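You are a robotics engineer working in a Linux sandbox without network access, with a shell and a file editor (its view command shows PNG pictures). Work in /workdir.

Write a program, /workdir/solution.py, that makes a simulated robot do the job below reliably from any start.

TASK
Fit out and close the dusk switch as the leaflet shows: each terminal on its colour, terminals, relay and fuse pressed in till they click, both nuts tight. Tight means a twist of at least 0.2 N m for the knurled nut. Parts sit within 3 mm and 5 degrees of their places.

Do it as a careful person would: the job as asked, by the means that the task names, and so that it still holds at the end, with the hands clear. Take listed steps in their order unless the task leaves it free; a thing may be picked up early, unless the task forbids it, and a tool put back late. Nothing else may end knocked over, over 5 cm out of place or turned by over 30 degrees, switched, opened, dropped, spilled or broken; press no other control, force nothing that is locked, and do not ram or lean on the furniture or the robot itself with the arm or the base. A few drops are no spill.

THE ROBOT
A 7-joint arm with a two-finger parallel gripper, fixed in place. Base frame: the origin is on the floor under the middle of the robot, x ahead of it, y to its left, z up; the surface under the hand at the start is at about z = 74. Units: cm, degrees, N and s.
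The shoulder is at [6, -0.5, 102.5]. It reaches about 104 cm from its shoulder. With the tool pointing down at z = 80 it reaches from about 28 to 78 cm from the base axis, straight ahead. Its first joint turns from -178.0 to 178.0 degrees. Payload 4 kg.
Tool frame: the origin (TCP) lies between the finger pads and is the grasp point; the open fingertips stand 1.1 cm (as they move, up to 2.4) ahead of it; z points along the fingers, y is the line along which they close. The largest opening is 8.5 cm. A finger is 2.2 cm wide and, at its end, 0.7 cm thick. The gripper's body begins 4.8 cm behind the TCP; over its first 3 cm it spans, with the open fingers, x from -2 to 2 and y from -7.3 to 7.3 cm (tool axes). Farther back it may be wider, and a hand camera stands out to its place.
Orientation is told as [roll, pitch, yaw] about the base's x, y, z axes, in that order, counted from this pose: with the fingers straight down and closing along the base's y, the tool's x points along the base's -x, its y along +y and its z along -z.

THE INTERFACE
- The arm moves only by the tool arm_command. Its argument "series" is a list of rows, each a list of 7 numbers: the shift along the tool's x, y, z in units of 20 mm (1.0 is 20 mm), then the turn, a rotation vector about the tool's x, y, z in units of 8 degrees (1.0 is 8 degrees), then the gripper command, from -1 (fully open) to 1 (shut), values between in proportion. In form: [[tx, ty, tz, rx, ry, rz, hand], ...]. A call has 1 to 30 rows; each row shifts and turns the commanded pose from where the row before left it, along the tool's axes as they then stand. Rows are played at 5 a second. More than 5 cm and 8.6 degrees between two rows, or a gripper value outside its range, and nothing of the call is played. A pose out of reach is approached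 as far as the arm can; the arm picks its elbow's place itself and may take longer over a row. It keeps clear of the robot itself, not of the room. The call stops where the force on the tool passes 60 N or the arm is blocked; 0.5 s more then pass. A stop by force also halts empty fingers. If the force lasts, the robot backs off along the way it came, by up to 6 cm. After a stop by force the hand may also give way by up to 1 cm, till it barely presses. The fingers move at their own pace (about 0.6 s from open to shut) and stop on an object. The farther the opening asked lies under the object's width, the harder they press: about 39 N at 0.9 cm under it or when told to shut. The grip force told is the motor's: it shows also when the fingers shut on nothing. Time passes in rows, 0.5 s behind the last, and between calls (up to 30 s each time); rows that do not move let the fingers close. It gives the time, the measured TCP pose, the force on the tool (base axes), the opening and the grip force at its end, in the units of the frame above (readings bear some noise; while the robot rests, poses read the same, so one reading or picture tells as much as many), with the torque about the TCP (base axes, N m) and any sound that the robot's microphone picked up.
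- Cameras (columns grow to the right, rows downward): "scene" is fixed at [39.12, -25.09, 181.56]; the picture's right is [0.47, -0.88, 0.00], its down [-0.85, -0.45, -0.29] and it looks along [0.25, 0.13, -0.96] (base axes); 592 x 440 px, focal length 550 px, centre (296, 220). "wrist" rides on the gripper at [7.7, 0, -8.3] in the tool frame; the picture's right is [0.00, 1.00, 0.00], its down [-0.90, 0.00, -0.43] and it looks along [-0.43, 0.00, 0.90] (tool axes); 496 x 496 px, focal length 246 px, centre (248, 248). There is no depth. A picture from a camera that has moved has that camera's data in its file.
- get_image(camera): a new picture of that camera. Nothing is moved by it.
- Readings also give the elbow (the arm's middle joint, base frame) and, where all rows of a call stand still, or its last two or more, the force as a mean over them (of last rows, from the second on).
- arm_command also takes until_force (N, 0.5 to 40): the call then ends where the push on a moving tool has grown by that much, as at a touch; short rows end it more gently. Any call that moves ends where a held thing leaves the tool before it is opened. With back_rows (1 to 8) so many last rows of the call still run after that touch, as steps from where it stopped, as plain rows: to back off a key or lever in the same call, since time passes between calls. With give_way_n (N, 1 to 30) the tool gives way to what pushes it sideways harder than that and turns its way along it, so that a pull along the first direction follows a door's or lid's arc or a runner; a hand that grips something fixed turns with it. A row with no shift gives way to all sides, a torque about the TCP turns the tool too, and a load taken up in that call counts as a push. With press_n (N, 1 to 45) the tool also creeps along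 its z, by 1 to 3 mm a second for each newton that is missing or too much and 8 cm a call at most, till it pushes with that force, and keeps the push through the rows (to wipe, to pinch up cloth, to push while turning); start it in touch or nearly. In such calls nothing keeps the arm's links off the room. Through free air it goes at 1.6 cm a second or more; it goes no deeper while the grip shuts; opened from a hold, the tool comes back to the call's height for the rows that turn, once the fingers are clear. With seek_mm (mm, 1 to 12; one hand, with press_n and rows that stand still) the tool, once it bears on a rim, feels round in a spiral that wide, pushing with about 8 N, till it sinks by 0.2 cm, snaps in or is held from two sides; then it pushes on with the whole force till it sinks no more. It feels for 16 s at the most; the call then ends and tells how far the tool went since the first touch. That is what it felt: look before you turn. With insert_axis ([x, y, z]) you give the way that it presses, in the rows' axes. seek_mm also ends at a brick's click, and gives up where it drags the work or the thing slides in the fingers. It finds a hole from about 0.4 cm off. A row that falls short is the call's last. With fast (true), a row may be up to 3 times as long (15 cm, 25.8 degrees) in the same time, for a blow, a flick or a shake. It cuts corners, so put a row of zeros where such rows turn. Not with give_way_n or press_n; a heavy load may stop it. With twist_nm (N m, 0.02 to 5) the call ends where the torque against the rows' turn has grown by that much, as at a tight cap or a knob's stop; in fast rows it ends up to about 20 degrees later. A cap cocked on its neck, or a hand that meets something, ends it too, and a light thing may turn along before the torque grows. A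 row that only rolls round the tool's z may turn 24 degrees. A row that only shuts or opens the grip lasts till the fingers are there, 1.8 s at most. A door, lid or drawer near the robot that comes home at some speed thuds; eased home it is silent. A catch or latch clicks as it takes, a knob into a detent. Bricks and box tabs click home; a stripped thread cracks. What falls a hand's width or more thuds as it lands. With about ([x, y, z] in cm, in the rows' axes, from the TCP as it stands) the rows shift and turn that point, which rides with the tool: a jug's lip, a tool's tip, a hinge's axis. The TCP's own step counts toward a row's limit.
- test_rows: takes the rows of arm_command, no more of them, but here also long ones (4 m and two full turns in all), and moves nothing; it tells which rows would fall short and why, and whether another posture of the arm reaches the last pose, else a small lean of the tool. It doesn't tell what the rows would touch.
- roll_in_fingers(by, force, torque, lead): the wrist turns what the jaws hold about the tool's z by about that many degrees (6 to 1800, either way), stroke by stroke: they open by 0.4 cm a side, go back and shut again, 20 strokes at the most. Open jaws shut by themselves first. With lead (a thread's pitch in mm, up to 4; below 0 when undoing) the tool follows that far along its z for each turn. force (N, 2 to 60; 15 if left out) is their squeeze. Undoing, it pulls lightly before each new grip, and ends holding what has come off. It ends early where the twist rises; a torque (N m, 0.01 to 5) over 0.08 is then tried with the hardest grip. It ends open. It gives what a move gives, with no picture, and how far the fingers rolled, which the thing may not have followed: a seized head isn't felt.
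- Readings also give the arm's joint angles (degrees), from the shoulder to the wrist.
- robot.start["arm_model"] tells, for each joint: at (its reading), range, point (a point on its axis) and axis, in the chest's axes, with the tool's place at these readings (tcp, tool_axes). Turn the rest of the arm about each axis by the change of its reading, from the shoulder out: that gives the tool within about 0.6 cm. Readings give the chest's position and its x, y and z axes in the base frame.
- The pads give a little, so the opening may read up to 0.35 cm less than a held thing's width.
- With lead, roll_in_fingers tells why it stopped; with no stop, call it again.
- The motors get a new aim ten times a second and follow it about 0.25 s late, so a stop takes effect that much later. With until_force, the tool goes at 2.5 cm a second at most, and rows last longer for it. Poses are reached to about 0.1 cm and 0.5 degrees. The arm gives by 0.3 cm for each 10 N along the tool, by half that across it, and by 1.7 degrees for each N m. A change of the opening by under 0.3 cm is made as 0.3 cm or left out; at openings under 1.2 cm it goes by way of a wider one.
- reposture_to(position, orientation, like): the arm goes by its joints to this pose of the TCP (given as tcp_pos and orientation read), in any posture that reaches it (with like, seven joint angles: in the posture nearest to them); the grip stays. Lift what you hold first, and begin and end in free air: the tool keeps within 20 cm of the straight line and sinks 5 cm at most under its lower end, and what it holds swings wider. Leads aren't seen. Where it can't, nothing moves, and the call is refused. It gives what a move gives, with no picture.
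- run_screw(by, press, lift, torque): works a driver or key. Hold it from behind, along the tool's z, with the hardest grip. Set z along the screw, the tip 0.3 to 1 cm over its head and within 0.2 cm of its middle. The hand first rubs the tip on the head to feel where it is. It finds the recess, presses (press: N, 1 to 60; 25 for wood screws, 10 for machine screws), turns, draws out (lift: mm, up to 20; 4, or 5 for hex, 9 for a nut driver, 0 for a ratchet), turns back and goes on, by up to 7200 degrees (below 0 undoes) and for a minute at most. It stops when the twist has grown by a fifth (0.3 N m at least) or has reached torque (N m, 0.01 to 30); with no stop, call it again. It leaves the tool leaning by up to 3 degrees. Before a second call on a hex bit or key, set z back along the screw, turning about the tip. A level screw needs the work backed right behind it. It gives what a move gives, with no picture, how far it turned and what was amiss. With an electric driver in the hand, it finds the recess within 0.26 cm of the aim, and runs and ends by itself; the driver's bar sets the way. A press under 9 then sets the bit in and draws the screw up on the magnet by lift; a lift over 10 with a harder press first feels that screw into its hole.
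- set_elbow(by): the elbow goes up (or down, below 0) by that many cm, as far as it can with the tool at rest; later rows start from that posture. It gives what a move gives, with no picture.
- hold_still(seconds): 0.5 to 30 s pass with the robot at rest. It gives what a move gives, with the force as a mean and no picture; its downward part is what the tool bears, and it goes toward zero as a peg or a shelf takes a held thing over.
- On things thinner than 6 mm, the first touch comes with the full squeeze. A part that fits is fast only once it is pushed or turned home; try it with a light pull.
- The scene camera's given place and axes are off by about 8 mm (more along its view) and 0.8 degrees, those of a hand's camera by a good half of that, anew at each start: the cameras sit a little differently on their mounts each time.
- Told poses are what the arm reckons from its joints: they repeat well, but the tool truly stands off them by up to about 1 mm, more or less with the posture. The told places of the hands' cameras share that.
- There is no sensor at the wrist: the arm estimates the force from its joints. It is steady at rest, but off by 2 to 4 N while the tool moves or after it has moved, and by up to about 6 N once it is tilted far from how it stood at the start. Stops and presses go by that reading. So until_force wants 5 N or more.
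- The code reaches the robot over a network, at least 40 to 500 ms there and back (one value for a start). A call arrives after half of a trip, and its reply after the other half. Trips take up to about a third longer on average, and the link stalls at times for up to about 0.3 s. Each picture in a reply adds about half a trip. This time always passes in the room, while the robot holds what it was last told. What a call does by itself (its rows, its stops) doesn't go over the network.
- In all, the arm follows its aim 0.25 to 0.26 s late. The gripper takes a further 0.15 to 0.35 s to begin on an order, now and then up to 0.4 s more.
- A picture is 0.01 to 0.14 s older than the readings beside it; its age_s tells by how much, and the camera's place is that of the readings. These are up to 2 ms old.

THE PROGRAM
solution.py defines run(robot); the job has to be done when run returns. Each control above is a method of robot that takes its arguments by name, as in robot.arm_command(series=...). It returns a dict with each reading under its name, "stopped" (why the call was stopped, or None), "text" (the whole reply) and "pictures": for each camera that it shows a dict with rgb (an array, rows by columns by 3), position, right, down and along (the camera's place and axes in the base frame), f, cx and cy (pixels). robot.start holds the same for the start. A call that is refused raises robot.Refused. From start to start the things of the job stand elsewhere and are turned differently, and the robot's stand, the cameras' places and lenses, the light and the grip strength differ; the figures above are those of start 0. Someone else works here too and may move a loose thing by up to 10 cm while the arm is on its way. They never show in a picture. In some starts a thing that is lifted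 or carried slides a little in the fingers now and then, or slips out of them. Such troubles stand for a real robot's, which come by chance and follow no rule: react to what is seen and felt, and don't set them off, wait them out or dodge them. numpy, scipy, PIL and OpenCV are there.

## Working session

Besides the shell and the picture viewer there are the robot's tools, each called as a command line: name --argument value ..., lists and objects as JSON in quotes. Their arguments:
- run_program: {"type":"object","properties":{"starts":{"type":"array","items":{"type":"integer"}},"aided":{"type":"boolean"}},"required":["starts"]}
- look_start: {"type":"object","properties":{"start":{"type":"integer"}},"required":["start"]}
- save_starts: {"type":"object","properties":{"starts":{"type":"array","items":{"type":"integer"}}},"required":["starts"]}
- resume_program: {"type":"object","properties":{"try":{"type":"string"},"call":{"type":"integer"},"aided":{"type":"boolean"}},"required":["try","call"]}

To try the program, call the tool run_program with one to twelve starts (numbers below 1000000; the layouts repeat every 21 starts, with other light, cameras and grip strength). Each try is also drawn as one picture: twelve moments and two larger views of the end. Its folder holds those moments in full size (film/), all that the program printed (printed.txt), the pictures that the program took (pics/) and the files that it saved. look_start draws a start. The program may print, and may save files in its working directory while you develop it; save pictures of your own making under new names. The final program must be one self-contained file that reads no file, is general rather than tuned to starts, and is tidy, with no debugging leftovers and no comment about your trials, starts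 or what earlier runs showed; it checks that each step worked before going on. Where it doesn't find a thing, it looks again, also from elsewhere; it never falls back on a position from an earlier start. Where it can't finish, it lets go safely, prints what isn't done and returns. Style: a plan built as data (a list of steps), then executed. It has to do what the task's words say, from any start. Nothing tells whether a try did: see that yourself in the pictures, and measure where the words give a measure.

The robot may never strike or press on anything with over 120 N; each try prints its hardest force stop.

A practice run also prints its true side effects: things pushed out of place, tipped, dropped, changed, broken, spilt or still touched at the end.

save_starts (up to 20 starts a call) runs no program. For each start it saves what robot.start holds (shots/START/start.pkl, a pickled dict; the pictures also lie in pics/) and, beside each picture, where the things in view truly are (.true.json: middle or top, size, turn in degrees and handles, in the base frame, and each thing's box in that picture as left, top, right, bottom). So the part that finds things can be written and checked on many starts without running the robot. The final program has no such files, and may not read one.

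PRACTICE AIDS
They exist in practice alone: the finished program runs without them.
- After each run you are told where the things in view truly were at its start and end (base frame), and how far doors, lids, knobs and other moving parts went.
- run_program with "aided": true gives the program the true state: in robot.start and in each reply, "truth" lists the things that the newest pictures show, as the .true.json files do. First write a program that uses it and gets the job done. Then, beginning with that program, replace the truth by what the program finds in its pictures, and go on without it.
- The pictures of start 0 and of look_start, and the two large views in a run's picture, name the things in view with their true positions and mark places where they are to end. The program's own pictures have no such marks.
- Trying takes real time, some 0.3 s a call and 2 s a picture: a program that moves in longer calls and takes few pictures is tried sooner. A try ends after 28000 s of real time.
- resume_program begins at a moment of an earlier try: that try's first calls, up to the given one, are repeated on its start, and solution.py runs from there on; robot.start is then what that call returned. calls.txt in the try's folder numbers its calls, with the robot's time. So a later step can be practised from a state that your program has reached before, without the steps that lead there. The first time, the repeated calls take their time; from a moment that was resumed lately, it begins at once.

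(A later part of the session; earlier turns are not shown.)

```bash
cd /workdir; cat src/00_head* src/a_geom* src/b_shapes* src/b_zkinds*
```

```text
"""Fits out and closes the dusk switch: terminals, relay, fuse, grommets, lid and nuts, in the leaflet's order."""
import contextlib
import functools
import itertools
from dataclasses import dataclass
from operator import itemgetter

import cv2
import numpy as np
from scipy import ndimage
from scipy.spatial import ConvexHull
from scipy.spatial.transform import Rotation
# ----------------------------------------------------------------------------- geometry
X, Y, Z = np.eye(3)
TABLE = 74.0


def unit(v):
    return np.asarray(v, float) / np.linalg.norm(v)


def pose(R=None, t=(0, 0, 0)):
    T = np.eye(4)
    if R is not None:
        T[:3, :3] = R
    T[:3, 3] = t
    return T


def shift(*t):
    return pose(None, np.ravel(t))


def turn(axis, degrees):
    return pose(Rotation.from_rotvec(np.asarray(axis) * np.radians(degrees)).as_matrix())


def flat_pose(x, y, z, yaw):
    return shift(x, y, z) @ turn(Z, yaw)


def inv(T):
    return pose(T[:3, :3].T, -T[:3, :3].T @ T[:3, 3])


def apply(T, points):
    return np.asarray(points, float) @ T[:3, :3].T + T[:3, 3]


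def nudge(T, d):
    """T shifted by d[:3] and turned about its own origin by the rotation vector d[3:] (outer axes)."""
    return pose(Rotation.from_rotvec(d[3:]).as_matrix() @ T[:3, :3], T[:3, 3] + d[:3])


def gap(A, B):
    """Distance (cm) and angle (degrees) between two poses."""
    cosine = (np.trace(A[:3, :3].T @ B[:3, :3]) - 1) / 2
    return np.linalg.norm(A[:3, 3] - B[:3, 3]), np.degrees(np.arccos(np.clip(cosine, -1, 1)))


def heading(v):
    return np.degrees(np.arctan2(v[1], v[0]))


def lean(T):
    """Degrees between a pose's z axis and the vertical."""
    return np.degrees(np.arccos(np.clip(T[2, 2], -1, 1)))


def is_level(T):
    """Whether one of a pose's axes stands upright."""
    return np.abs(T[2, :3]).max() > np.cos(np.radians(0.5))


def turn_onto(T, direction):
    """T turned about its origin by the least angle that lays one of its axes along the direction."""
    along = direction @ T[:3, :3]
    nearest = np.abs(along).argmax()
    rotation = Rotation.align_vectors([direction], [np.sign(along[nearest]) * T[:3, nearest]])[0]
    return pose(rotation.as_matrix() @ T[:3, :3], T[:3, 3])


def box(x0, x1, y0, y1, z0, z1):
    lo, hi = np.sort([[x0, y0, z0], [x1, y1, z1]], axis=0)
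    return np.r_[(lo + hi) / 2, (hi - lo) / 2, 0]


def block(x, y, wx, wy, z0, z1):
    return box(x - wx / 2, x + wx / 2, y - wy / 2, y + wy / 2, z0, z1)


def rod(x, y, radius, z0, z1):
    return np.r_[x, y, (z0 + z1) / 2, radius, radius, (z1 - z0) / 2, 1]


def loop(points):
    points = np.asarray(points, float)
    return np.stack([points, np.roll(points, -1, 0)], 1)


def rectangle(x, y, wx, wy, z):
    return loop([(x + i * wx / 2, y + j * wy / 2, z) for i, j in ((-1, -1), (1, -1), (1, 1), (-1, 1))])


def circle(x, y, radius, z):
    a = np.linspace(0, 2 * np.pi, 24, endpoint=False)
    return loop(np.c_[x + radius * np.cos(a), y + radius * np.sin(a), np.full(24, z)])


def outline(solid):
    """The edges of a box or the two rims of a rod."""
    x, y, z, hx, hy, hz, is_rod = solid
    if is_rod:
        return np.r_[circle(x, y, hx, z - hz), circle(x, y, hx, z + hz)]
    low, high = (rectangle(x, y, 2 * hx, 2 * hy, z + s * hz) for s in (-1, 1))
    return np.r_[low, high, np.stack([low[:, 0], high[:, 0]], 1)]


def prism(*profiles):
    """The edges of a body that is given by level cuts, each a list of its corners."""
    rings = [np.array(profile, float) for profile in profiles]
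    return np.concatenate([loop(ring) for ring in rings] + [np.stack(pair, 1) for pair in zip(rings, rings[1:])])


class Shape:
    """A rigid thing: boxes and upright rods that fill it, and the edges that a camera can see on it."""

    def __init__(self, solids, edges=None, marks=(), spacing=0.15):
        self.solids = np.array(solids)
        self.spacing = spacing
        self.edges = np.concatenate([*(map(outline, self.solids) if edges is None else edges), *marks])
        along = self.edges[:, 1] - self.edges[:, 0]
        lengths = np.linalg.norm(along, axis=1)
        counts = np.maximum(1, np.round(lengths / spacing - 1)).astype(int)
        self.owner = np.repeat(np.arange(len(counts)), counts)
        self.part = np.concatenate([np.arange(1, n + 1) / (n + 1) for n in counts])
        self.points = self.edges[self.owner, 0] + self.part[:, None] * along[self.owner]
        self.tangents = (along / lengths[:, None])[self.owner]
        self.corners = np.unique(np.concatenate([outline(s)[:, 0] for s in self.solids]), axis=0)
        self.probes = np.r_[self.points, self.corners]
        self.low, self.high = self.corners.min(0), self.corners.max(0)
        self.middle, self.radius = (self.low + self.high) / 2, np.linalg.norm(self.high - self.low) / 2

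    def hides(self, eye, points, shrink=0.02):
        """Which points lie behind the shape as seen from the eye (all in the shape's frame)."""
        start = (eye - self.solids[:, :3])[None]
        ray = (points - eye)[:, None] + 1e-9
        half = self.solids[None, :, 3:6] - shrink
        a, b = (-half - start) / ray, (half - start) / ray
        near, far = np.minimum(a, b).max(2), np.maximum(a, b).min(2)
        qa = (ray[..., :2] ** 2).sum(2)
        qb = (ray[..., :2] * start[..., :2]).sum(2)
        root = np.sqrt(np.maximum(qb ** 2 - qa * ((start[..., :2] ** 2).sum(2) - half[..., 0] ** 2), 0))
        is_rod = self.solids[:, 6] > 0
        near = np.where(is_rod, np.maximum(near, (-qb - root) / qa), near)
        far = np.where(is_rod, np.minimum(far, (-qb + root) / qa), far)
        return ((near < far) & (near < 1) & (far > 0)).any(1)

    def distance(self, points):
        """Distance of points from the shape, negative inside."""
        d = np.abs(points[:, None] - self.solids[None, :, :3])
        is_rod = self.solids[:, 6] > 0
        d[:, is_rod, 0] = np.hypot(d[:, is_rod, 0], d[:, is_rod, 1])
        d[:, is_rod, 1] = -1e3
        d -= self.solids[None, :, 3:6]
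        return (np.linalg.norm(np.maximum(d, 0), axis=2) + np.minimum(d.max(2), 0)).min(1)

    def nearest(self, points, enough):
        """The least distance of the points from the shape, counted up to enough."""
        near = points[(np.abs(points - self.middle) < self.high - self.middle + enough).all(1)]
        return self.distance(near).min(initial=enough) if len(near) else enough

    def seen_from(self, eye):
        """Points and tangents of the edges in sight, with the contours of rods."""
        points, tangents = [self.points], [self.tangents]
        for x, y, z, r, _, hz, _ in self.solids[self.solids[:, 6] > 0]:
            away = np.hypot(eye[0] - x, eye[1] - y)
            heights = z + np.arange(self.spacing - hz, hz - self.spacing / 2, self.spacing)
            for side in (-1, 1) if away > 2 * r else ():
                a = np.arctan2(eye[1] - y, eye[0] - x) + side * np.arccos(r / away)
                points.append(np.outer(heights, Z) + [x + r * np.cos(a), y + r * np.sin(a), 0])
                tangents.append(np.tile(Z, (len(heights), 1)))
        points, tangents = np.concatenate(points), np.concatenate(tangents)
        keep = ~self.hides(eye, points)
        return points[keep], tangents[keep]
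# ----------------------------------------------------------------------------- the things of the job
BAYS_X = (-0.4, -2.1, -3.8)
STUD_Y, STUD_TOP = 5.6, 8.1
FLOOR, BAY_TOP, SOCKET_TOP, NOTCH_FOOT, WALL_TOP = 1.6, 2.5, 2.8, 2.4, 4.0
RELAY_XY, FUSE_XY, NOTCH_X = (3.0, 1.5), (3.0, -2.2), 6.8
BOARD_TOP, POCKET_TOP = 0.87, 2.0
FUSE_POCKET = shift(4.5, 5, POCKET_TOP + 1.08)


def case_shape():
    solids = [block(0, 0, 17, 13.6, 0, 0.95), block(0, 0, 14, 9, 0, FLOOR),
              block(*RELAY_XY, 3.24, 2.64, 0, SOCKET_TOP), block(*FUSE_XY, 3.24, 1.44, 0, SOCKET_TOP)]
    edges = [rectangle(0, 0, 17.03, 13.58, 0.95), rectangle(BAYS_X[1], 0, 5.24, 3.25, BAY_TOP),
             rectangle(*RELAY_XY, 3.25, 2.64, SOCKET_TOP), rectangle(*FUSE_XY, 3.24, 1.44, SOCKET_TOP),
             rectangle(RELAY_XY[0], RELAY_XY[1] + 0.6, 0.55, 0.15, SOCKET_TOP)]
    for x in BAYS_X:
        edges += [rectangle(x, 0, 1.2, 2.6, BAY_TOP), rectangle(x, 0, 1.2, 5.58, FLOOR + 0.01)]
    for s in (-1, 1):
        rim = [(-7, 4.5), (7, 4.5), (7, 0.8), (6.6, 0.8), (6.6, 4.1), (-6.6, 4.1), (-6.6, 0.8), (-7, 0.8)]
        solids += [block(0, 4.3 * s, 14, 0.4, 0, WALL_TOP), block(NOTCH_X * s, 0, 0.4, 9, 0, NOTCH_FOOT),
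                   block(NOTCH_X * s, 2.65, 0.4, 3.7, 0, WALL_TOP), block(NOTCH_X * s, -2.65, 0.4, 3.7, 0, WALL_TOP),
                   rod(0, STUD_Y * s, 0.72, 0, 5.92), rod(0, STUD_Y * s, 0.25, 5.92, STUD_TOP),
                   block(BAYS_X[1], 1.47 * s, 5.2, 0.26, 0, BAY_TOP),
                   block(BAYS_X[1] + 2.47 * s, 0, 0.26, 3.2, 0, BAY_TOP),
                   block(BAYS_X[1] + 0.85 * s, 0, 0.42, 3.2, 0, BAY_TOP)]
        edges += [loop([(x, y * s, WALL_TOP) for x, y in rim]), rectangle(NOTCH_X * s, 0, 0.4, 1.6, NOTCH_FOOT),
                  circle(0, STUD_Y * s, 0.72, 5.92),
                  rectangle(RELAY_XY[0] + 0.7 * s, RELAY_XY[1] - 0.3, 0.15, 0.55, SOCKET_TOP),
                  rectangle(FUSE_XY[0] + 0.8 * s, FUSE_XY[1], 0.85, 0.15, SOCKET_TOP)]
    return Shape(solids, edges, spacing=0.25)


def lid_shape():
    body, collar = block(0, 0, 14, 9, 0, 2.8), rod(0, 0, 1.6, 2.8, 4.4)
    ears = [rod(0, s * STUD_Y, 1.15, 1.95, 2.75) for s in (-1, 1)]
    rims = [circle(0, s * STUD_Y, r, 2.75) for s in (-1, 1) for r in (1.15, 0.34)]
    return Shape([body, collar, *ears, rod(0, 0, 0.9, 4.4, 5.4)], [outline(body), outline(collar), *rims], spacing=0.25)


def board_shape(pockets):
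    solids = [block(0, 0, 22, 28, 0, BOARD_TOP)]
    edges = [rectangle(0, 0, 22, 28, BOARD_TOP)]
    for x, y, top, (wide, long), (hole_wide, hole_long) in pockets:
        for s in (-1, 1):
            solids += [box(x + s * hole_wide / 2, x + s * wide / 2, y - long / 2, y + long / 2, 0, top),
                       box(x - wide / 2, x + wide / 2, y + s * hole_long / 2, y + s * long / 2, 0, top)]
        edges += [outline(block(x, y, wide, long, BOARD_TOP, top)), rectangle(x, y, hole_wide, hole_long, top)]
    return Shape(solids, edges, spacing=0.3)


def chamfered(x, wx, wy, half, inset, rise):
    """The solids and edges of a block whose foot is chamfered."""
    cuts = [rectangle(x, 0, wx - 2 * i, wy - 2 * i, z)[:, 0] for i, z in ((0, half), (0, rise - half), (inset, -half))]
    return [block(x, 0, wx, wy, rise - half, half), block(x, 0, wx - 2 * inset, wy - 2 * inset, -half, 0)], prism(*cuts)


def terminal_shape():
    solids, edges = chamfered(0, 1.2, 2.6, 1.5, 0.155, 0.165)
    return Shape(solids, [edges], [circle(0, y, 0.36, 1.5) for y in (-0.7, 0.7)])


def grommet_shape():
    waist = [(0.25, 0.77), (0.25, 1.2), (0.65, 1.2), (0.65, -1.2), (0.25, -1.2), (0.25, -0.77)]
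    solids = [block(0, 0, 0.5, 1.54, -0.55, 0.98)]
    edges = [loop([(s * x, s * y, 0.98) for s in (1, -1) for x, y in waist]), np.delete(outline(solids[0]), range(4, 8), 0)]
    for s in (-1, 1):
        flange, flange_edges = chamfered(0.45 * s, 0.4, 2.4, 0.98, 0.1, 0.2)
        solids += flange
        edges += [flange_edges[4:], *(circle(0, 0.1, r, 0.66 * s)[..., [2, 0, 1]] for r in (0.28, 0.51))]
    return Shape(solids, edges)


CASE = case_shape()
LID = lid_shape()
CLOSING_BOARD = board_shape([])
ELECTRICS_BOARD = board_shape([(x, -6, 1.7, (2.92, 4.32), (1.35, 2.75)) for x in (-6, 0, 6)] +
                              [(-4, 5, POCKET_TOP, (3.3, 3.1), (1.75, 1.55)),
                               (*FUSE_POCKET[:2, 3], POCKET_TOP, (4.1, 1.82), (2.52, 0.22))])
LEAFLET = Shape([box(-21, 21, 0, 12, 0, 30.4)], [loop([(-21, 0, 0), (21, 0, 0), (21, 0, 30.4), (-21, 0, 30.4)])], spacing=0.5)
TERMINAL = terminal_shape()
RELAY = Shape([block(0, 0, 2.56, 2.16, -1.38, 1.38), block(0, 0.6, 0.54, 0.16, -2.38, -1.38),
               *(block(x, -0.3, 0.16, 0.54, -2.38, -1.38) for x in (-0.7, 0.7))],
              marks=[loop([(0, 1.02, 1.39), (-0.62, 0.03, 1.39), (0.62, 0.03, 1.39)])])
FUSE = Shape([block(0, 0, 2.86, 0.85, -1.08, 1.08), *(block(x, 0, 0.83, 0.1, -2.1, -1.08) for x in (-0.8, 0.8))])
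GROMMET = grommet_shape()
NUT = Shape([rod(0, 0, 1.32, -0.5, 0.5), rod(0, 0, 0.73, -1.0, -0.5)], marks=[circle(0, 0, 0.34, z) for z in (0.5, -1.0)])


def fingertip(opening):
    """How far the fingertips stand ahead of the TCP."""
    return np.sqrt(5.75 ** 2 - (opening / 2 - 0.55) ** 2) - 3.3


def finger_solids(opening):
    tip, h = fingertip(opening), opening / 2
    return [box(-wide, wide, s * (h + inner), s * (h + outer), tip - back, tip - front) for s in (-1, 1)
            for wide, inner, outer, front, back in
            ((1.1, 0, 0.72, 0, 3.75), (0.8, 0.7, 1.35, 0.9, 3.75), (1.4, 0.1, 2.6, 3.75, 5.8))]


@functools.cache
def hand_shape(opening):
    """The hand, its camera and the wrist in the tool frame; all but the fingers with some room to spare."""
    tip = fingertip(opening)
    return Shape(finger_solids(opening) + [
        block(0, 0, 4.2, opening + 7.4, tip - 7.5, tip - 4.4), block(0, 0, 4.6, 14.8, -9.5, -4.6),
        rod(0, 0, 4.6, -14, -7.6), rod(0, 0, 5.2, -36, -14), box(4, 10.6, -2.8, 2.8, -13, -6.9),
        box(0, 8.5, -5.2, 5.2, -20, -13)], spacing=0.5)
# ----------------------------------------------------------------------------- the loose parts and how to hold them
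@dataclass
class Grasps:
    """Ways to hold a part: tool poses in its frame, the widths held, and how firm each hold is (0 to 1)."""
    tools: np.ndarray
    widths: np.ndarray
    firmness: np.ndarray


@dataclass(eq=False)
class Kind:
    """A sort of loose part. Its z points up when it is fitted.

    body is its main solid, twins are the turns that leave it the same, and handles are pairs of opposite faces,
    each as a frame whose y is the line to close along and the half sizes of the block between them. sides are the
    axes that can point up as it is laid on the table, and entry is how deep it goes into its seat.
    """
    shape: Shape
    body: np.ndarray
    twins: list
    handles: list
    sides: list
    entry: float

    def skin(self):
        """Points spread evenly over the body, and their normals scaled by the area each stands for."""
        corners = outline(self.body)[:, 0]
        hull = ConvexHull(corners)
        triangles = corners[hull.simplices]
        areas = np.linalg.norm(np.cross(triangles[:, 1] - triangles[:, 0], triangles[:, 2] - triangles[:, 0]), axis=1)
        count, rng = 260, np.random.default_rng(0)
        which = np.searchsorted(np.cumsum(areas), (np.arange(count) + 0.5) / count * areas.sum())
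        points = np.einsum('nk,nkj->nj', rng.dirichlet(np.ones(3), count), triangles[which])
        return points, hull.equations[which, :3] * hull.area / count

    def same(self, A, B, distance, angle):
        """Whether two poses of the part differ by less than so much, its symmetries allowed for."""
        if len(self.twins) > 2:
            return gap(A, B)[0] < distance and lean(inv(A) @ B) < angle
        return any(np.less(gap(A @ twin, B), (distance, angle)).all() for twin in self.twins)

    def grasps(self):
        found = []
        for frame, half in self.handles:
            narrow = bool(half[0] < 0.2)
            face = np.array(list(itertools.product(np.linspace(-0.9, 0.9, 10), [0], np.linspace(-0.9, 0.9, 10)))) * half
            full = min(1, 2.2 * 1.9 / (4 * half[0] * half[2]))
            for flip, angle in itertools.product((0, 180), range(0, 360, 15 if narrow else 5)):
                aim = turn(Z, flip) @ turn(Y, angle)
                across, _, along = (face @ aim[:3, :3]).T
                sides = (0, -0.3, 0.3, -0.6, 0.6) if not narrow else (0, -0.7, 0.7) if angle % 90 else (0,)
                for side, depth in itertools.product(sides, along.min() + np.r_[[0.5] * narrow, np.arange(0.6, 2.7, 0.15)]):
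                    covered = (np.abs(across - side) < 1.1) & (along < depth)
                    if covered.mean() > 0.25 * full and depth < along.max() + 0.4:
                        askew = np.linalg.norm(face[covered].mean(0))
                        found.append((frame @ aim @ shift(side, 0, depth - fingertip(2 * half[1])), 2 * half[1],
                                      min(1, covered.mean() / full) - 0.1 * askew - 0.1 * abs(side)))
        tools, widths, firmness = map(np.array, zip(*found))
        free = np.ones(len(tools), bool)
        for x, side in itertools.product((-1.1, 1.1), (-1, 1)):
            corner = np.c_[np.full(len(tools), x), side * (widths / 2 + 0.3), fingertip(widths), np.ones(len(tools))]
            free &= self.shape.distance(np.einsum('nij,nj->ni', tools, corner)[:, :3]) > 0.15
        return Grasps(tools[free], widths[free], firmness[free])


def flat_handles(body, *axes):
    frames = {'x': turn(Z, 90), 'y': np.eye(4), 'z': turn(X, 90)}
    return [(frames[axis], np.abs(body[3:6] @ frames[axis][:3, :3])) for axis in axes]


def round_handles(solid):
    return [(shift(solid[:3]) @ turn(Z, angle), np.array([0.15, solid[3], solid[5]])) for angle in range(0, 180, 15)]


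def block_kind(shape, body, twins, axes, sides, entry):
    return Kind(shape, body, twins, flat_handles(body, *axes), sides, entry)


HALF_TURNS = [np.eye(4), turn(Z, 180)]
TERMINAL_KIND = block_kind(TERMINAL, block(0, 0, 1.2, 2.6, -1.5, 1.5), HALF_TURNS, 'xyz', [X, -X, Y, -Y], 0.9)
RELAY_KIND = block_kind(RELAY, RELAY.solids[0], [np.eye(4)], 'xy', [X, -X, Y, -Y], 1.0)
FUSE_KIND = block_kind(FUSE, FUSE.solids[0], HALF_TURNS, 'xy', [Y, -Y], 1.02)
GROMMET_KIND = block_kind(GROMMET, block(0, 0, 1.3, 2.4, -0.98, 0.98), HALF_TURNS, 'xyz', [X, -X, Y, -Y], 2.03)
NUT_KIND = Kind(NUT, NUT.solids[0], [turn(Z, angle) for angle in range(0, 360, 15)], round_handles(NUT.solids[0]),
                [apply(turn(Z, angle) @ turn(Y, tilt), Z) for tilt in (55, 105) for angle in range(0, 360, 30)], 1.35)
LID_KIND = Kind(LID, LID.solids[0], HALF_TURNS, round_handles(LID.solids[1]), [], 2.15)


@dataclass(eq=False)
class Part:
    name: str
    kind: Kind
    colour: str


PARTS = {part.name: part for part in [
    *(Part(f'{colour} terminal', TERMINAL_KIND, colour) for colour in ('yellow', 'black', 'red')),
    Part('relay', RELAY_KIND, 'blue'), Part('fuse', FUSE_KIND, 'green'), Part('lid', LID_KIND, 'pale'),
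    *(Part(f'{which} grommet', GROMMET_KIND, 'black') for which in ('first', 'second')),
    *(Part(f'{which} nut', NUT_KIND, 'yellow') for which in ('first', 'second'))]}
```

```bash
cd /workdir; cat src/c_vision* src/e_find*
```

```text
# ----------------------------------------------------------------------------- pictures and edge fitting
FLAT = (3, 3, 0, 0, 0, 0.5)
LEVEL = (1, 1, 0.3, 0, 0, 0.5)
FREE = (1, 1, 1, 0.5, 0.5, 0.5)

# Conditions on log(red / green), log(green / blue) and log(brightness) that all have to be positive.
TINTS = {
    'red': lambda a, b, v: [(a - 0.6 * b - 0.25) / 0.1],
    'yellow': lambda a, b, v: [np.maximum((b - 0.54) / 0.1, np.minimum((v - 0.62) / 0.1, 0.3)), (b - 1.2 * a + 0.1) / 0.1],
    'green': lambda a, b, v: [(-a - 0.04) / 0.06, (b + 0.02) / 0.06],
    'blue': lambda a, b, v: [(-b - 0.1) / 0.05, (-a - 0.04) / 0.06],
    'black': lambda a, b, v: [(0.16 - a - b - 0.05 * np.minimum(v + 1, 0)) / 0.07, (0.1 - v) / 0.3,
                              (a + 0.17) / 0.06, (b + 0.17) / 0.06],
    'pale': lambda a, b, v: [(0.18 - a - b) / 0.08, (v + 0.3) / 0.3, (a + b + 0.25) / 0.08],
    'board': lambda a, b, v: [(b - 0.215) / 0.05, (v + 0.4) / 0.3],
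}


@dataclass
class Thing:
    name: str
    shape: Shape
    pose: np.ndarray
    views: tuple = ()


class Camera:
    """What is learnt about the hand camera: its true seat against the told one, and its colour cast."""

    def __init__(self):
        self.seat = np.eye(4)
        self.grey = np.full(3, 128.0)

    def balance(self, views, table_points, blockers=()):
        """Takes the colour of a neutral grey from the wood of the table."""
        wood = [sample(view.rgb, view.pixels(table_points)[None])[0, in_sight(view, table_points, blockers)] for view in views]
        self.grey = np.median(np.concatenate(wood), axis=0) * (0.82, 0.94, 1.13)


class View:
    """One picture of the hand camera."""

    def __init__(self, picture, camera, tool, opening):
        axes = np.array([picture['right'], picture['down'], picture['along']], float).T
        self.told = pose(Rotation.from_matrix(axes).as_matrix(), picture['position'])
        self.camera, self.tool = camera, tool
        self.f, self.centre = picture['f'], np.array([picture['cx'], picture['cy']]) - 0.5
        self.rgb = cv2.GaussianBlur(picture['rgb'].astype(np.float32), (0, 0), 0.6)
        self.tints, self.novelty = {}, 1
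        self.free = np.zeros(self.rgb.shape[:2], np.uint8)
        self.free[3:int(self.centre[1] + 0.34 * self.f), 3:-3] = 1
        between = int(min(opening / 2, 1.5) * self.f / 13)
        self.free[3:int(self.centre[1] + 0.62 * self.f), int(self.centre[0]) - between:int(self.centre[0]) + between + 2] = 1
        for solid in finger_solids(opening):
            grown = solid + [0, 0, 0, 0.1, 0.1, 0.1, 0]
            corners = self.pixels(apply(tool, outline(grown).reshape(-1, 3)))
            cv2.fillConvexPoly(self.free, cv2.convexHull(np.round(corners).astype(np.int32)), 0)

    @property
    def pose(self):
        return self.told @ self.camera.seat

    @property
    def eye(self):
        return self.pose[:3, 3]

    def pixels(self, points):
        P = apply(inv(self.pose), points)
        return P[..., :2] / np.maximum(P[..., 2:], 0.1) * self.f + self.centre

    def shows(self, pixels):
        u, v = np.moveaxis(np.clip(np.round(pixels), 0, np.array(self.free.shape[::-1]) - 1).astype(int), -1, 0)
        return self.free[v, u] > 0

    def tint(self, colour):
        """How surely each pixel has that colour, from -1 to 1; 0 where the hand hides it."""
        key = (colour, *self.camera.grey)
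        if key not in self.tints:
            r, g, b = np.moveaxis(np.log(self.rgb / self.camera.grey + 0.04), 2, 0)
            sure = np.clip(np.min(TINTS[colour](r - g, g - b, g), axis=0), -1, 1)
            self.tints[key] = (np.minimum(sure, self.novelty) * self.free).astype(np.float32)
        return self.tints[key]

    def grain(self):
        """The direction of the edge at each pixel, as cosine and sine of twice its angle; faint edges count less."""
        grey = np.log(self.rgb + 10).mean(2)
        du, dv = cv2.Sobel(grey, -1, 1, 0) / 8, cv2.Sobel(grey, -1, 0, 1) / 8
        slope = np.hypot(du, dv) + 1e-6
        return np.dstack([dv * dv - du * du, -2 * du * dv]) * (np.minimum(slope / 0.05, 1) * self.free / slope ** 2)[..., None]

    def discount(self, earlier, centre):
        """Leaves a colour only to what has changed, around a point, since an earlier picture from the same place."""
        square = centre + rectangle(0, 0, 12, 12, 0)[:, 0]
        warp = cv2.getPerspectiveTransform(*(view.pixels(square).astype(np.float32) for view in (earlier, self)))
        before, free = (cv2.warpPerspective(image, warp, self.free.shape[::-1]) for image in (earlier.rgb, earlier.free))
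        before, now, near = np.log(before + 6), np.log(self.rgb + 6), np.ones((2, 2))
        change = np.maximum(now - cv2.dilate(before, near), cv2.erode(before, near) - now).max(2)
        self.tints, self.novelty = {}, np.clip((change - 0.18) / 0.08, -1, 1) * free

    def find_edges(self, pixels, normals, reach):
        """Offset along each normal to the most likely colour edge, and that edge's contrast."""
        steps = np.arange(-reach - 1, reach + 1.01, 0.5)
        lines = pixels[:, None] + steps[None, :, None] * normals[:, None]
        across = normals[:, None, ::-1] * [-1, 1]
        profile = sum(sample(self.rgb, lines + k * across, cv2.INTER_CUBIC) for k in (-1, 0, 1)) / 3
        slope = np.linalg.norm(profile[:, 2:] - profile[:, :-2], axis=2)
        before, here, after = slope[:, :-2], slope[:, 1:-1], slope[:, 2:]
        merit = here * (here >= after) * (here > before) * np.exp(-1.5 * (steps[2:-2] / reach) ** 2)
        at = np.arange(len(merit)), merit.argmax(1)
        fine = 0.25 * (before[at] - after[at]) / np.minimum(before[at] - 2 * here[at] + after[at], -1e-6)
        return steps[2:-2][at[1]] + np.clip(fine, -0.5, 0.5), here[at] * (merit[at] > 0)


def sample(image, pixels, method=cv2.INTER_LINEAR):
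    """Image values at pixels given as an array of rows by columns by 2."""
    return cv2.remap(image, pixels.astype(np.float32), None, method, borderMode=cv2.BORDER_REPLICATE)


def in_sight(view, points, blockers):
    seen = view.shows(view.pixels(points))
    for thing in blockers:
        back = inv(thing.pose)
        seen[seen] = ~thing.shape.hides(apply(back, view.eye), apply(back, points[seen]))
    return seen


def match_edges(shape, T, view, reach, blockers):
    """The shape's edge points in sight, their normals in the picture, offsets to picture edges and contrasts."""
    points, tangents = shape.seen_from(apply(inv(T), view.eye))
    points, tangents = apply(T, points), tangents @ T[:3, :3].T
    pixels = view.pixels(points)
    along = view.pixels(points + 0.1 * tangents) - pixels
    length = np.linalg.norm(along, axis=1)
    keep = in_sight(view, points, blockers) & (length * np.linalg.norm(points - view.eye, axis=1) > 0.03 * view.f)
    if not keep.any():
        return np.zeros((0, 3)), np.zeros((0, 2)), np.zeros(0), np.zeros(0)
    normals = along[keep, ::-1] * [-1, 1] / length[keep, None]
    return points[keep], normals, *view.find_edges(pixels[keep], normals, reach)


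def edge_support(shape, T, views, blockers=()):
    """The share of the shape's edges in sight that the pictures bear out (0 to 1)."""
    matches = [match_edges(shape, T, view, 2, blockers) for view in views]
    offsets, contrasts = (np.concatenate([m[k] for m in matches]) for k in (2, 3))
    return float((np.exp(-offsets ** 2) * np.clip((contrasts - 2) / 6, 0, 1)).sum() / max(len(offsets), 30))


def edges_traced(shape, T, view):
    """How much of the picture's edges the shape accounts for, each counted once (in pixels of a broad line)."""
    points, normals, offsets, contrasts = match_edges(shape, T, view, 2, ())
    traced = np.zeros(view.free.shape, np.float32)
    u, v = np.round(view.pixels(points) + offsets[:, None] * normals).astype(int).T
    np.maximum.at(traced, (v, u), np.exp(-offsets ** 2) * np.clip((contrasts - 2) / 6, 0, 1))
    return float(cv2.dilate(traced, np.ones((5, 5))).sum())


def fit_edges(shape, T, views, freedom, reaches=(4, 3, 2, 2, 1.5), blockers=(), axes=np.eye(3), calibrate=False):
    """Moves the pose till the shape's edges lie on those of the pictures.

    freedom is the expected error of the pose along and about the given axes (cm, radians); with calibrate the
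    camera's seat is fitted as well.
    """
    basis = np.kron(np.eye(2), axes) * freedom
    seat_basis = np.diag([1, 1, 1, 0.02, 0.02, 0.02]) * calibrate
    total = np.zeros(12)
    for reach in reaches:
        rows, offsets, weights = [], [], []
        for view in views:
            points, normals, offset, contrast = match_edges(shape, T, view, reach, blockers)
            local = apply(inv(view.pose), points)
            pull = np.c_[normals, -(normals * local[:, :2]).sum(1) / local[:, 2]] * view.f / local[:, 2:]
            outer = pull @ view.pose[:3, :3].T
            rows.append(np.c_[np.c_[outer, np.cross(points - T[:3, 3], outer)] @ basis,
                              -np.c_[pull, np.cross(local, pull)] @ seat_basis])
            offsets.append(offset)
            weights.append(np.clip((contrast - 3) / 25, 0, 1))
        J, offsets, weights = map(np.concatenate, (rows, offsets, weights))
        step = np.zeros(12)
        for scale in (reach, reach / 2, reach / 4, reach / 4):
            w = weights / (1 + ((offsets - J @ step) / scale) ** 2) / reach
            step = np.linalg.solve((J.T * w) @ J + np.eye(12), (J.T * w) @ offsets - total)
        total += step
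        T = nudge(T, basis @ step[:6])
        if calibrate:
            views[0].camera.seat = views[0].camera.seat @ nudge(np.eye(4), seat_basis @ step[6:])
    return T
# ----------------------------------------------------------------------------- finding things in pictures
GRID = 0.4
GRID_POINTS = np.stack(np.meshgrid(np.arange(24, 104, GRID), np.arange(-90, 56, GRID), [0.0], indexing='ij'), -1)[:, :, 0]
FACES = (np.eye(4), turn(X, 90), turn(Y, 90))
CUBE_TURNS = [pose(R) for R in Rotation.create_group('O').as_matrix()]
COLLAR_HEIGHT = 3.6
RANDOM = np.random.default_rng(0)

# The searches for a part's pose: whether it lies level, whether edges count, and the merits that end the searching.
SEARCHES = ((True, False, 0.25, 1.05), (False, False, 0.25, 0.95), (True, False, 0.25, 0.95), (False, False, 0.5, 0.88),
            *[(False, True, 0.55, 0.85)] * 3)


def top_view(views, colour, height, blockers=()):
    """A map of one colour on a level plane, as the mean over the pictures; NaN where none shows the place."""
    points = GRID_POINTS + height * Z
    total, count = np.zeros((2, *points.shape[:2]))
    for view in views:
        pixels = view.pixels(points)
        steep = view.eye[2] - height > 0.5 * np.linalg.norm(points - view.eye, axis=2)
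        seen = view.shows(pixels) & steep
        for thing in blockers:
            seen &= sample(shadow(view, thing.shape.corners, thing.pose), pixels, cv2.INTER_NEAREST) == 0
        total += sample(view.tint(colour), pixels) * seen
        count += seen
    return np.where(count > 0, total / np.maximum(count, 1), np.nan)


def shadow(view, corners, T):
    """The mask of a convex thing in a picture."""
    mask = np.zeros_like(view.free)
    points = apply(T, corners)
    points = points[apply(inv(view.pose), points)[:, 2] > 1]
    if len(points):
        cv2.fillConvexPoly(mask, cv2.convexHull(np.round(8 * view.pixels(points)).astype(np.int32)), 1, shift=3)
    return mask


def peaks(field, apart, least):
    """Grid indices of the highest local maxima of a map."""
    found = np.argwhere((field == ndimage.maximum_filter(field, int(2 * apart / GRID) | 1)) & (field > least))
    kept = []
    for index in sorted(map(tuple, found), key=lambda index: -field[index]):
        if all(np.hypot(*np.subtract(index, other)) * GRID > apart for other in kept):
            kept.append(index)
    return kept


def find_rectangles(field, size, count=3):
    """Places and yaws at which a rectangle of that size stands out most from a map."""
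    field = np.nan_to_num(field, nan=-0.3).astype(np.float32)
    reach = int((np.hypot(*size) / 2 + 2.5) / GRID)
    u, v = np.mgrid[-reach:reach + 1, -reach:reach + 1] * GRID
    yaws, scores = np.arange(0, 180, 4), []
    for c, s in zip(np.cos(np.radians(yaws)), np.sin(np.radians(yaws))):
        outside = np.maximum(np.abs(c * u + s * v) - size[0] / 2, np.abs(c * v - s * u) - size[1] / 2)
        inner, ring = outside < 0, (outside > 0) & (outside < 2)
        kernel = (inner / inner.sum() - ring / ring.sum()).astype(np.float32)
        scores.append(cv2.filter2D(field, -1, kernel, borderType=cv2.BORDER_REPLICATE))
    best, which = np.max(scores, axis=0), np.argmax(scores, axis=0)
    return [(*GRID_POINTS[index][:2], yaws[which[index]]) for index in peaks(best, 3, 0.5)[:count]]


def best_fit(shape, guesses, views, freedom=FLAT, blockers=()):
    """The best borne out of the poses fitted from several guesses, and its support."""
    fits = [fit_edges(shape, T, views, freedom, (9, 7, 5, 4, 3, 2, 2, 1.5), blockers) for T in guesses]
    return max(((edge_support(shape, T, views, blockers), T) for T in fits), key=itemgetter(0), default=(0, None))


def find_leaflet(views):
    """How well the leaflet is borne out and its pose, by its pale sheet, which faces the robot and leans back."""
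    across, up = (g.ravel() for g in np.meshgrid(np.linspace(-23.5, 23.5, 29), np.linspace(-3.6, 21, 12)))
    inside = (np.abs(across) < 21) & (up > 0)
    weights = np.where(inside, 1 / inside.sum(), -1 / (~inside).sum())
    places = np.array(list(itertools.product(np.arange(60, 102, 1.5), np.arange(-60, 30, 1.5), [TABLE + 0.1])))
    guesses = []
    for yaw in range(-110, -69, 5):
        stance = turn(Z, yaw) @ turn(X, -30)
        spots = places[:, None] + apply(stance, np.outer(across, X) + np.outer(up, Z))
        scores = sum(sample(view.tint('pale'), view.pixels(spots)) @ weights for view in views) / len(views)
        guesses.append((scores.max(), shift(places[scores.argmax()]) @ stance))
    return best_fit(LEAFLET, [T for _, T in sorted(guesses, key=itemgetter(0))[-3:]], views, (3, 3, 1, 0.03, 0.03, 0.5))


def find_blobs(views, colour, world, levels, blockers):
    """Spots at some levels over the table where a small thing of that colour may lie, the likeliest first."""
    heights, fields = TABLE + np.array(levels), []
    for height in heights:
        seen = top_view(views, colour, height, blockers)
        here = ndimage.gaussian_filter(np.nan_to_num(seen, nan=-1), 0.45 / GRID)
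        around = ndimage.gaussian_filter(np.nan_to_num(seen, nan=0), 3 / GRID)
        fields.append((here - 2 * np.maximum(around + 0.6, 0)) - 9 * ~world.at_work(GRID_POINTS))
    return [GRID_POINTS[index] + heights[np.argmax(fields, axis=0)[index]] * Z
            for index in peaks(np.max(fields, axis=0), 1.6, -0.7)]


def coverage(kind, rotations, places, views, colour):
    """For many poses: the body's area in the pictures that has the colour, less the area that hasn't."""
    points, normals = kind.skin
    points = np.einsum('nij,mj->nmi', rotations, points) + places[:, None]
    total = 0
    for view in views:
        facing = np.maximum(unit(view.eye - places[0]) @ rotations @ normals.T, 0)
        total = total + (sample(view.tint(colour), view.pixels(points)) * facing).sum(1)
    return total / len(views)


def alignment(kind, rotations, places, views, blur):
    """For many poses: how well the body's edges in sight run along edges of the blurred pictures."""
    ends = outline(kind.body)
    local = np.concatenate([ends[:, 0] + k * (ends[:, 1] - ends[:, 0]) for k in (0.2, 0.5, 0.8)])
    faces = np.sign(local) * (np.abs(local) > kind.body[3:6] - 0.001)
    points, ahead = (np.einsum('nij,mj->nmi', rotations, p) + places[:, None] for p in (local, np.tile(ends[:, 1], (3, 1))))
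    total = 0
    for view in views:
        seen = ((unit(view.eye - places[0]) @ rotations)[:, None] * faces > 0).any(2)
        pixels = view.pixels(points)
        angles = 2 * np.arctan2(*(view.pixels(ahead) - pixels).T[::-1]).T
        grain = sample(cv2.GaussianBlur(view.grain, (0, 0), blur), pixels)
        total = total + (seen * (grain[..., 0] * np.cos(angles) + grain[..., 1] * np.sin(angles))).mean(1)
    return total / len(views)


def evolve(rotations, places, merits, spreads, give):
    """The best of many poses after rounds in which the better ones are kept and varied by less and less."""
    count = len(places) // 25
    for spread in spreads:
        best = np.argsort(-merits(rotations, places, spread))[:count]
        parents = np.r_[best, RANDOM.choice(best, 9 * count)]
        noise = RANDOM.normal(size=(len(parents), 6)) * spread * give * (np.arange(len(parents)) >= count)[:, None]
        rotations = Rotation.from_rotvec(noise[:, 3:]).as_matrix() @ rotations[parents]
        places = places[parents] + noise[:, :3]
    return pose(rotations[0], places[0])


def rough_pose(kind, spot, views, colour, face, leaning, by_edges):
    """A random search for the pose, on a face or leaning, in which the body covers most of its colour.

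    With by_edges the search is wider and also goes by the body's edges, for places where the colour is unclear.
    """
    def merits(rotations, places, spread):
        edges = 30 * alignment(kind, rotations, places, views, 1.2 + 9 * spread) if by_edges else 0
        return coverage(kind, rotations, places, views, colour) + edges

    count = 1500 if by_edges else 600
    rotations = Rotation.from_rotvec(RANDOM.normal(size=(count, 3)) * (0.4, 0.4, 0) * leaning).as_matrix()
    rotations = rotations @ spin(Z, RANDOM.uniform(0, 2 * np.pi, count)) @ face[:3, :3]
    places = spot + RANDOM.normal(size=(count, 3)) * (0.4, 0.4, 0.6) * (1.5 if by_edges else 1)
    return evolve(rotations, places, merits, (0.3, 0.22, 0.16, 0.11, 0.08, 0), (1, 1, 1, leaning, leaning, 1))


def rough_lid(collar, views):
    """A random search for the way the lid leans, with its collar near a spot."""
    def merits(rotations, collars, spread):
        return alignment(LID_KIND, rotations, collars - COLLAR_HEIGHT * rotations[:, :, 2], views, 1.2 + 18 * spread)

    rotations = Rotation.from_rotvec(RANDOM.normal(size=(3000, 3)) * (0.6, 0.6, 0)).as_matrix()
    rotations = rotations @ spin(Z, RANDOM.uniform(0, np.pi, 3000))
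    collars = collar + RANDOM.normal(size=(3000, 3)) * (0.4, 0.4, 0.8)
    return evolve(rotations, collars, merits, (0.2, 0.14, 0.1, 0.07, 0.05, 0), (3, 3, 3, 1, 1, 1)) @ shift(-COLLAR_HEIGHT * Z)


def fit_lid(collars, views):
    """How well the lid is borne out and its pose, with its collar at one of some spots; it may lie askew."""
    freedom, collar = (2, 2, 2, 0.3, 0.3, 0.5), shift(COLLAR_HEIGHT * Z)
    guesses = [flat_pose(x, y, TABLE + height, yaw) for x, y, _ in collars for height in (1.5, 4.7) for yaw in range(0, 180, 20)]
    best = best_fit(LID, guesses + [rough_lid(spot, views) for spot in collars], views, freedom)
    for _ in range(60):
        if 0 < best[0] < 0.6:
            guess = nudge(best[1] @ collar, RANDOM.normal(size=6) * (0.5, 0.5, 1, 0.2, 0.2, 0.3)) @ inv(collar)
            best = max(best, best_fit(LID, [guess], views, freedom), key=itemgetter(0))
    return best


def colour_support(kind, T, views, colour):
    """How well the body's outline parts the colour from its surroundings (-1 to 1)."""
    corners, scores = outline(kind.body)[:, 0], []
    for view in views:
        inside = shadow(view, corners, T) & view.free
        ring = shadow(view, corners * (1 + 0.4 / kind.body[3:6]), T) & view.free & ~inside
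        if inside.sum() > 20 and ring.sum() > 20:
            scores.append((view.tint(colour)[inside > 0].mean() - view.tint(colour)[ring > 0].mean()) / 2)
    return np.mean(scores) if scores else -1


def skin_support(kind, T, views, colour, blockers):
    """How much of the colour the pictures show on that part of the body which nothing hides (-1 to 1)."""
    points, normals = apply(T, kind.skin[0]), kind.skin[1] @ T[:3, :3].T
    tints = [sample(view.tint(colour), view.pixels(points)[None])[0] for view in views]
    areas = [np.maximum(normals @ unit(view.eye - T[:3, 3]), 0) * in_sight(view, points, blockers) for view in views]
    return np.vdot(tints, areas) / max(np.sum(areas), 1)


def arrow_contrast(T, views):
    """How clearly the pictures that show a relay's top show the pale arrow where it should be (about 1 if they do)."""
    arrow = apply(T, [(x, y, RELAY.high[2]) for x, y in ((0, 0.2), (0, 0.4), (0, 0.6), (-0.25, 0.2), (0.25, 0.2))])
    beside = apply(T, [(x, 0.62, RELAY.high[2]) for x in (-0.75, -0.6, -0.45, 0.45, 0.6, 0.75)])
    contrasts = [np.subtract(*(np.log(sample(view.rgb, view.pixels(points)[None])[0, :, 0] + 10).mean() for points in (arrow, beside)))
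                 for view in views if T[:3, 2] @ unit(view.eye - T[:3, 3]) > 0.55]
    return np.mean(contrasts) if contrasts else 0


def ways_round(kind, T):
    """T and the other poses, each once, in which the part's body is turned by right angles from it."""
    poses = [T]
    for cube in CUBE_TURNS:
        if not any(kind.same(T @ cube, other, 1, 20) for other in poses):
            poses.append(T @ cube)
    return poses


def laid_level(kind, T, world):
    """The pose nearest to T in which the part rests squarely on the table, a board or something in the case."""
    T = turn_onto(T, Z)
    if world.over_case(T[:3, 3]):
        return T
    return shift(0, 0, world.ground(T[:3, 3]) - apply(T, kind.shape.corners)[:, 2].min()) @ T


def refit(kind, colour, guess, views, world, ignore=(), freedom=FREE):
    """How well the pictures bear out a part near a guessed pose (about 1 when right), and its fitted pose."""
    blockers = [thing for thing in world.others(*ignore) if thing.name not in ('leaflet', 'closing board')
                and np.linalg.norm(thing.pose[:3, 3] - guess[:3, 3]) < thing.shape.radius + 10]
    T = fit_edges(kind.shape, guess, views, freedom, (5, 4, 3, 2, 1.5), blockers)
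    floating = abs(world.clearance(kind.shape, T, ignore))
    if world.over_case(T[:3, 3]):
        coloured = min(0.35, 0.25 + 0.5 * skin_support(kind, T, views, colour, blockers))
    else:
        coloured = 0.6 * colour_support(kind, T, views, colour)
    return 0.8 * edge_support(kind.shape, T, views, blockers) + coloured - 0.3 * np.clip(floating - 0.2, 0, 1), T


def prefer_level(kind, colour, found, views, world, ignore=()):
    """A found merit and pose, or those of the level pose next to it if the pictures bear that out as well."""
    merit, T = found
    if gap(T, turn_onto(T, Z))[1] < 14:
        level = max((refit(kind, colour, guess, views, world, ignore, LEVEL) for guess in
                     (turn_onto(T, Z), laid_level(kind, T, world))), key=itemgetter(0))
        if level[0] > merit - 0.04:
            return level
    return found


def best_way_round(kind, colour, T, views, world, ignore=()):
    """T, unless the pictures clearly speak for the part lying another way round."""
    given, *others = (refit(kind, colour, guess, views, world, ignore) for guess in ways_round(kind, T))
    other = max(others, key=itemgetter(0))
    if other[0] > given[0] + 0.06:
        T = prefer_level(kind, colour, other, views, world, ignore)[1]
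    if kind is RELAY_KIND and arrow_contrast(T @ turn(Z, 180), views) > arrow_contrast(T, views) + 0.4:
        T = T @ turn(Z, 180)
    return T


def locate(kind, colour, spot, views, world, ignore=()):
    """Like refit for a part in any pose near a spot; also tells the lead over the best other way round."""
    fits = []

    def fit(guess, level):
        fits.append(refit(kind, colour, laid_level(kind, guess, world) if level else guess, views, world, ignore))
        return fits[-1]

    for level, by_edges, hopeless, sure in SEARCHES:
        _, rough = max((fit(rough_pose(kind, spot, views, colour, face, not level, by_edges), level) for face in FACES),
                       key=itemgetter(0))
        guesses = ways_round(kind, rough)
        cover = coverage(kind, np.array(guesses)[:, :3, :3], np.array(guesses)[:, :3, 3], views, colour)
        for T in itertools.compress(guesses, cover >= cover.max() - 0.5 * abs(cover.max())):
            fit(T, level)
        for _ in range(8):
            merit, T = max(fits, key=itemgetter(0))
            if 0.45 < merit < 0.9:
                fit(nudge(T, RANDOM.normal(size=6) * (0.25, 0.25, 0.15, 0.1, 0.1, 0.2)), level)
        merit, T = max(fits, key=itemgetter(0))
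        if not hopeless < merit < sure:
            break
    lead = merit - max([m for m, other in fits if not kind.same(T, other, 1, 30)], default=0)
    return *prefer_level(kind, colour, (merit, T), views, world, ignore), lead
```

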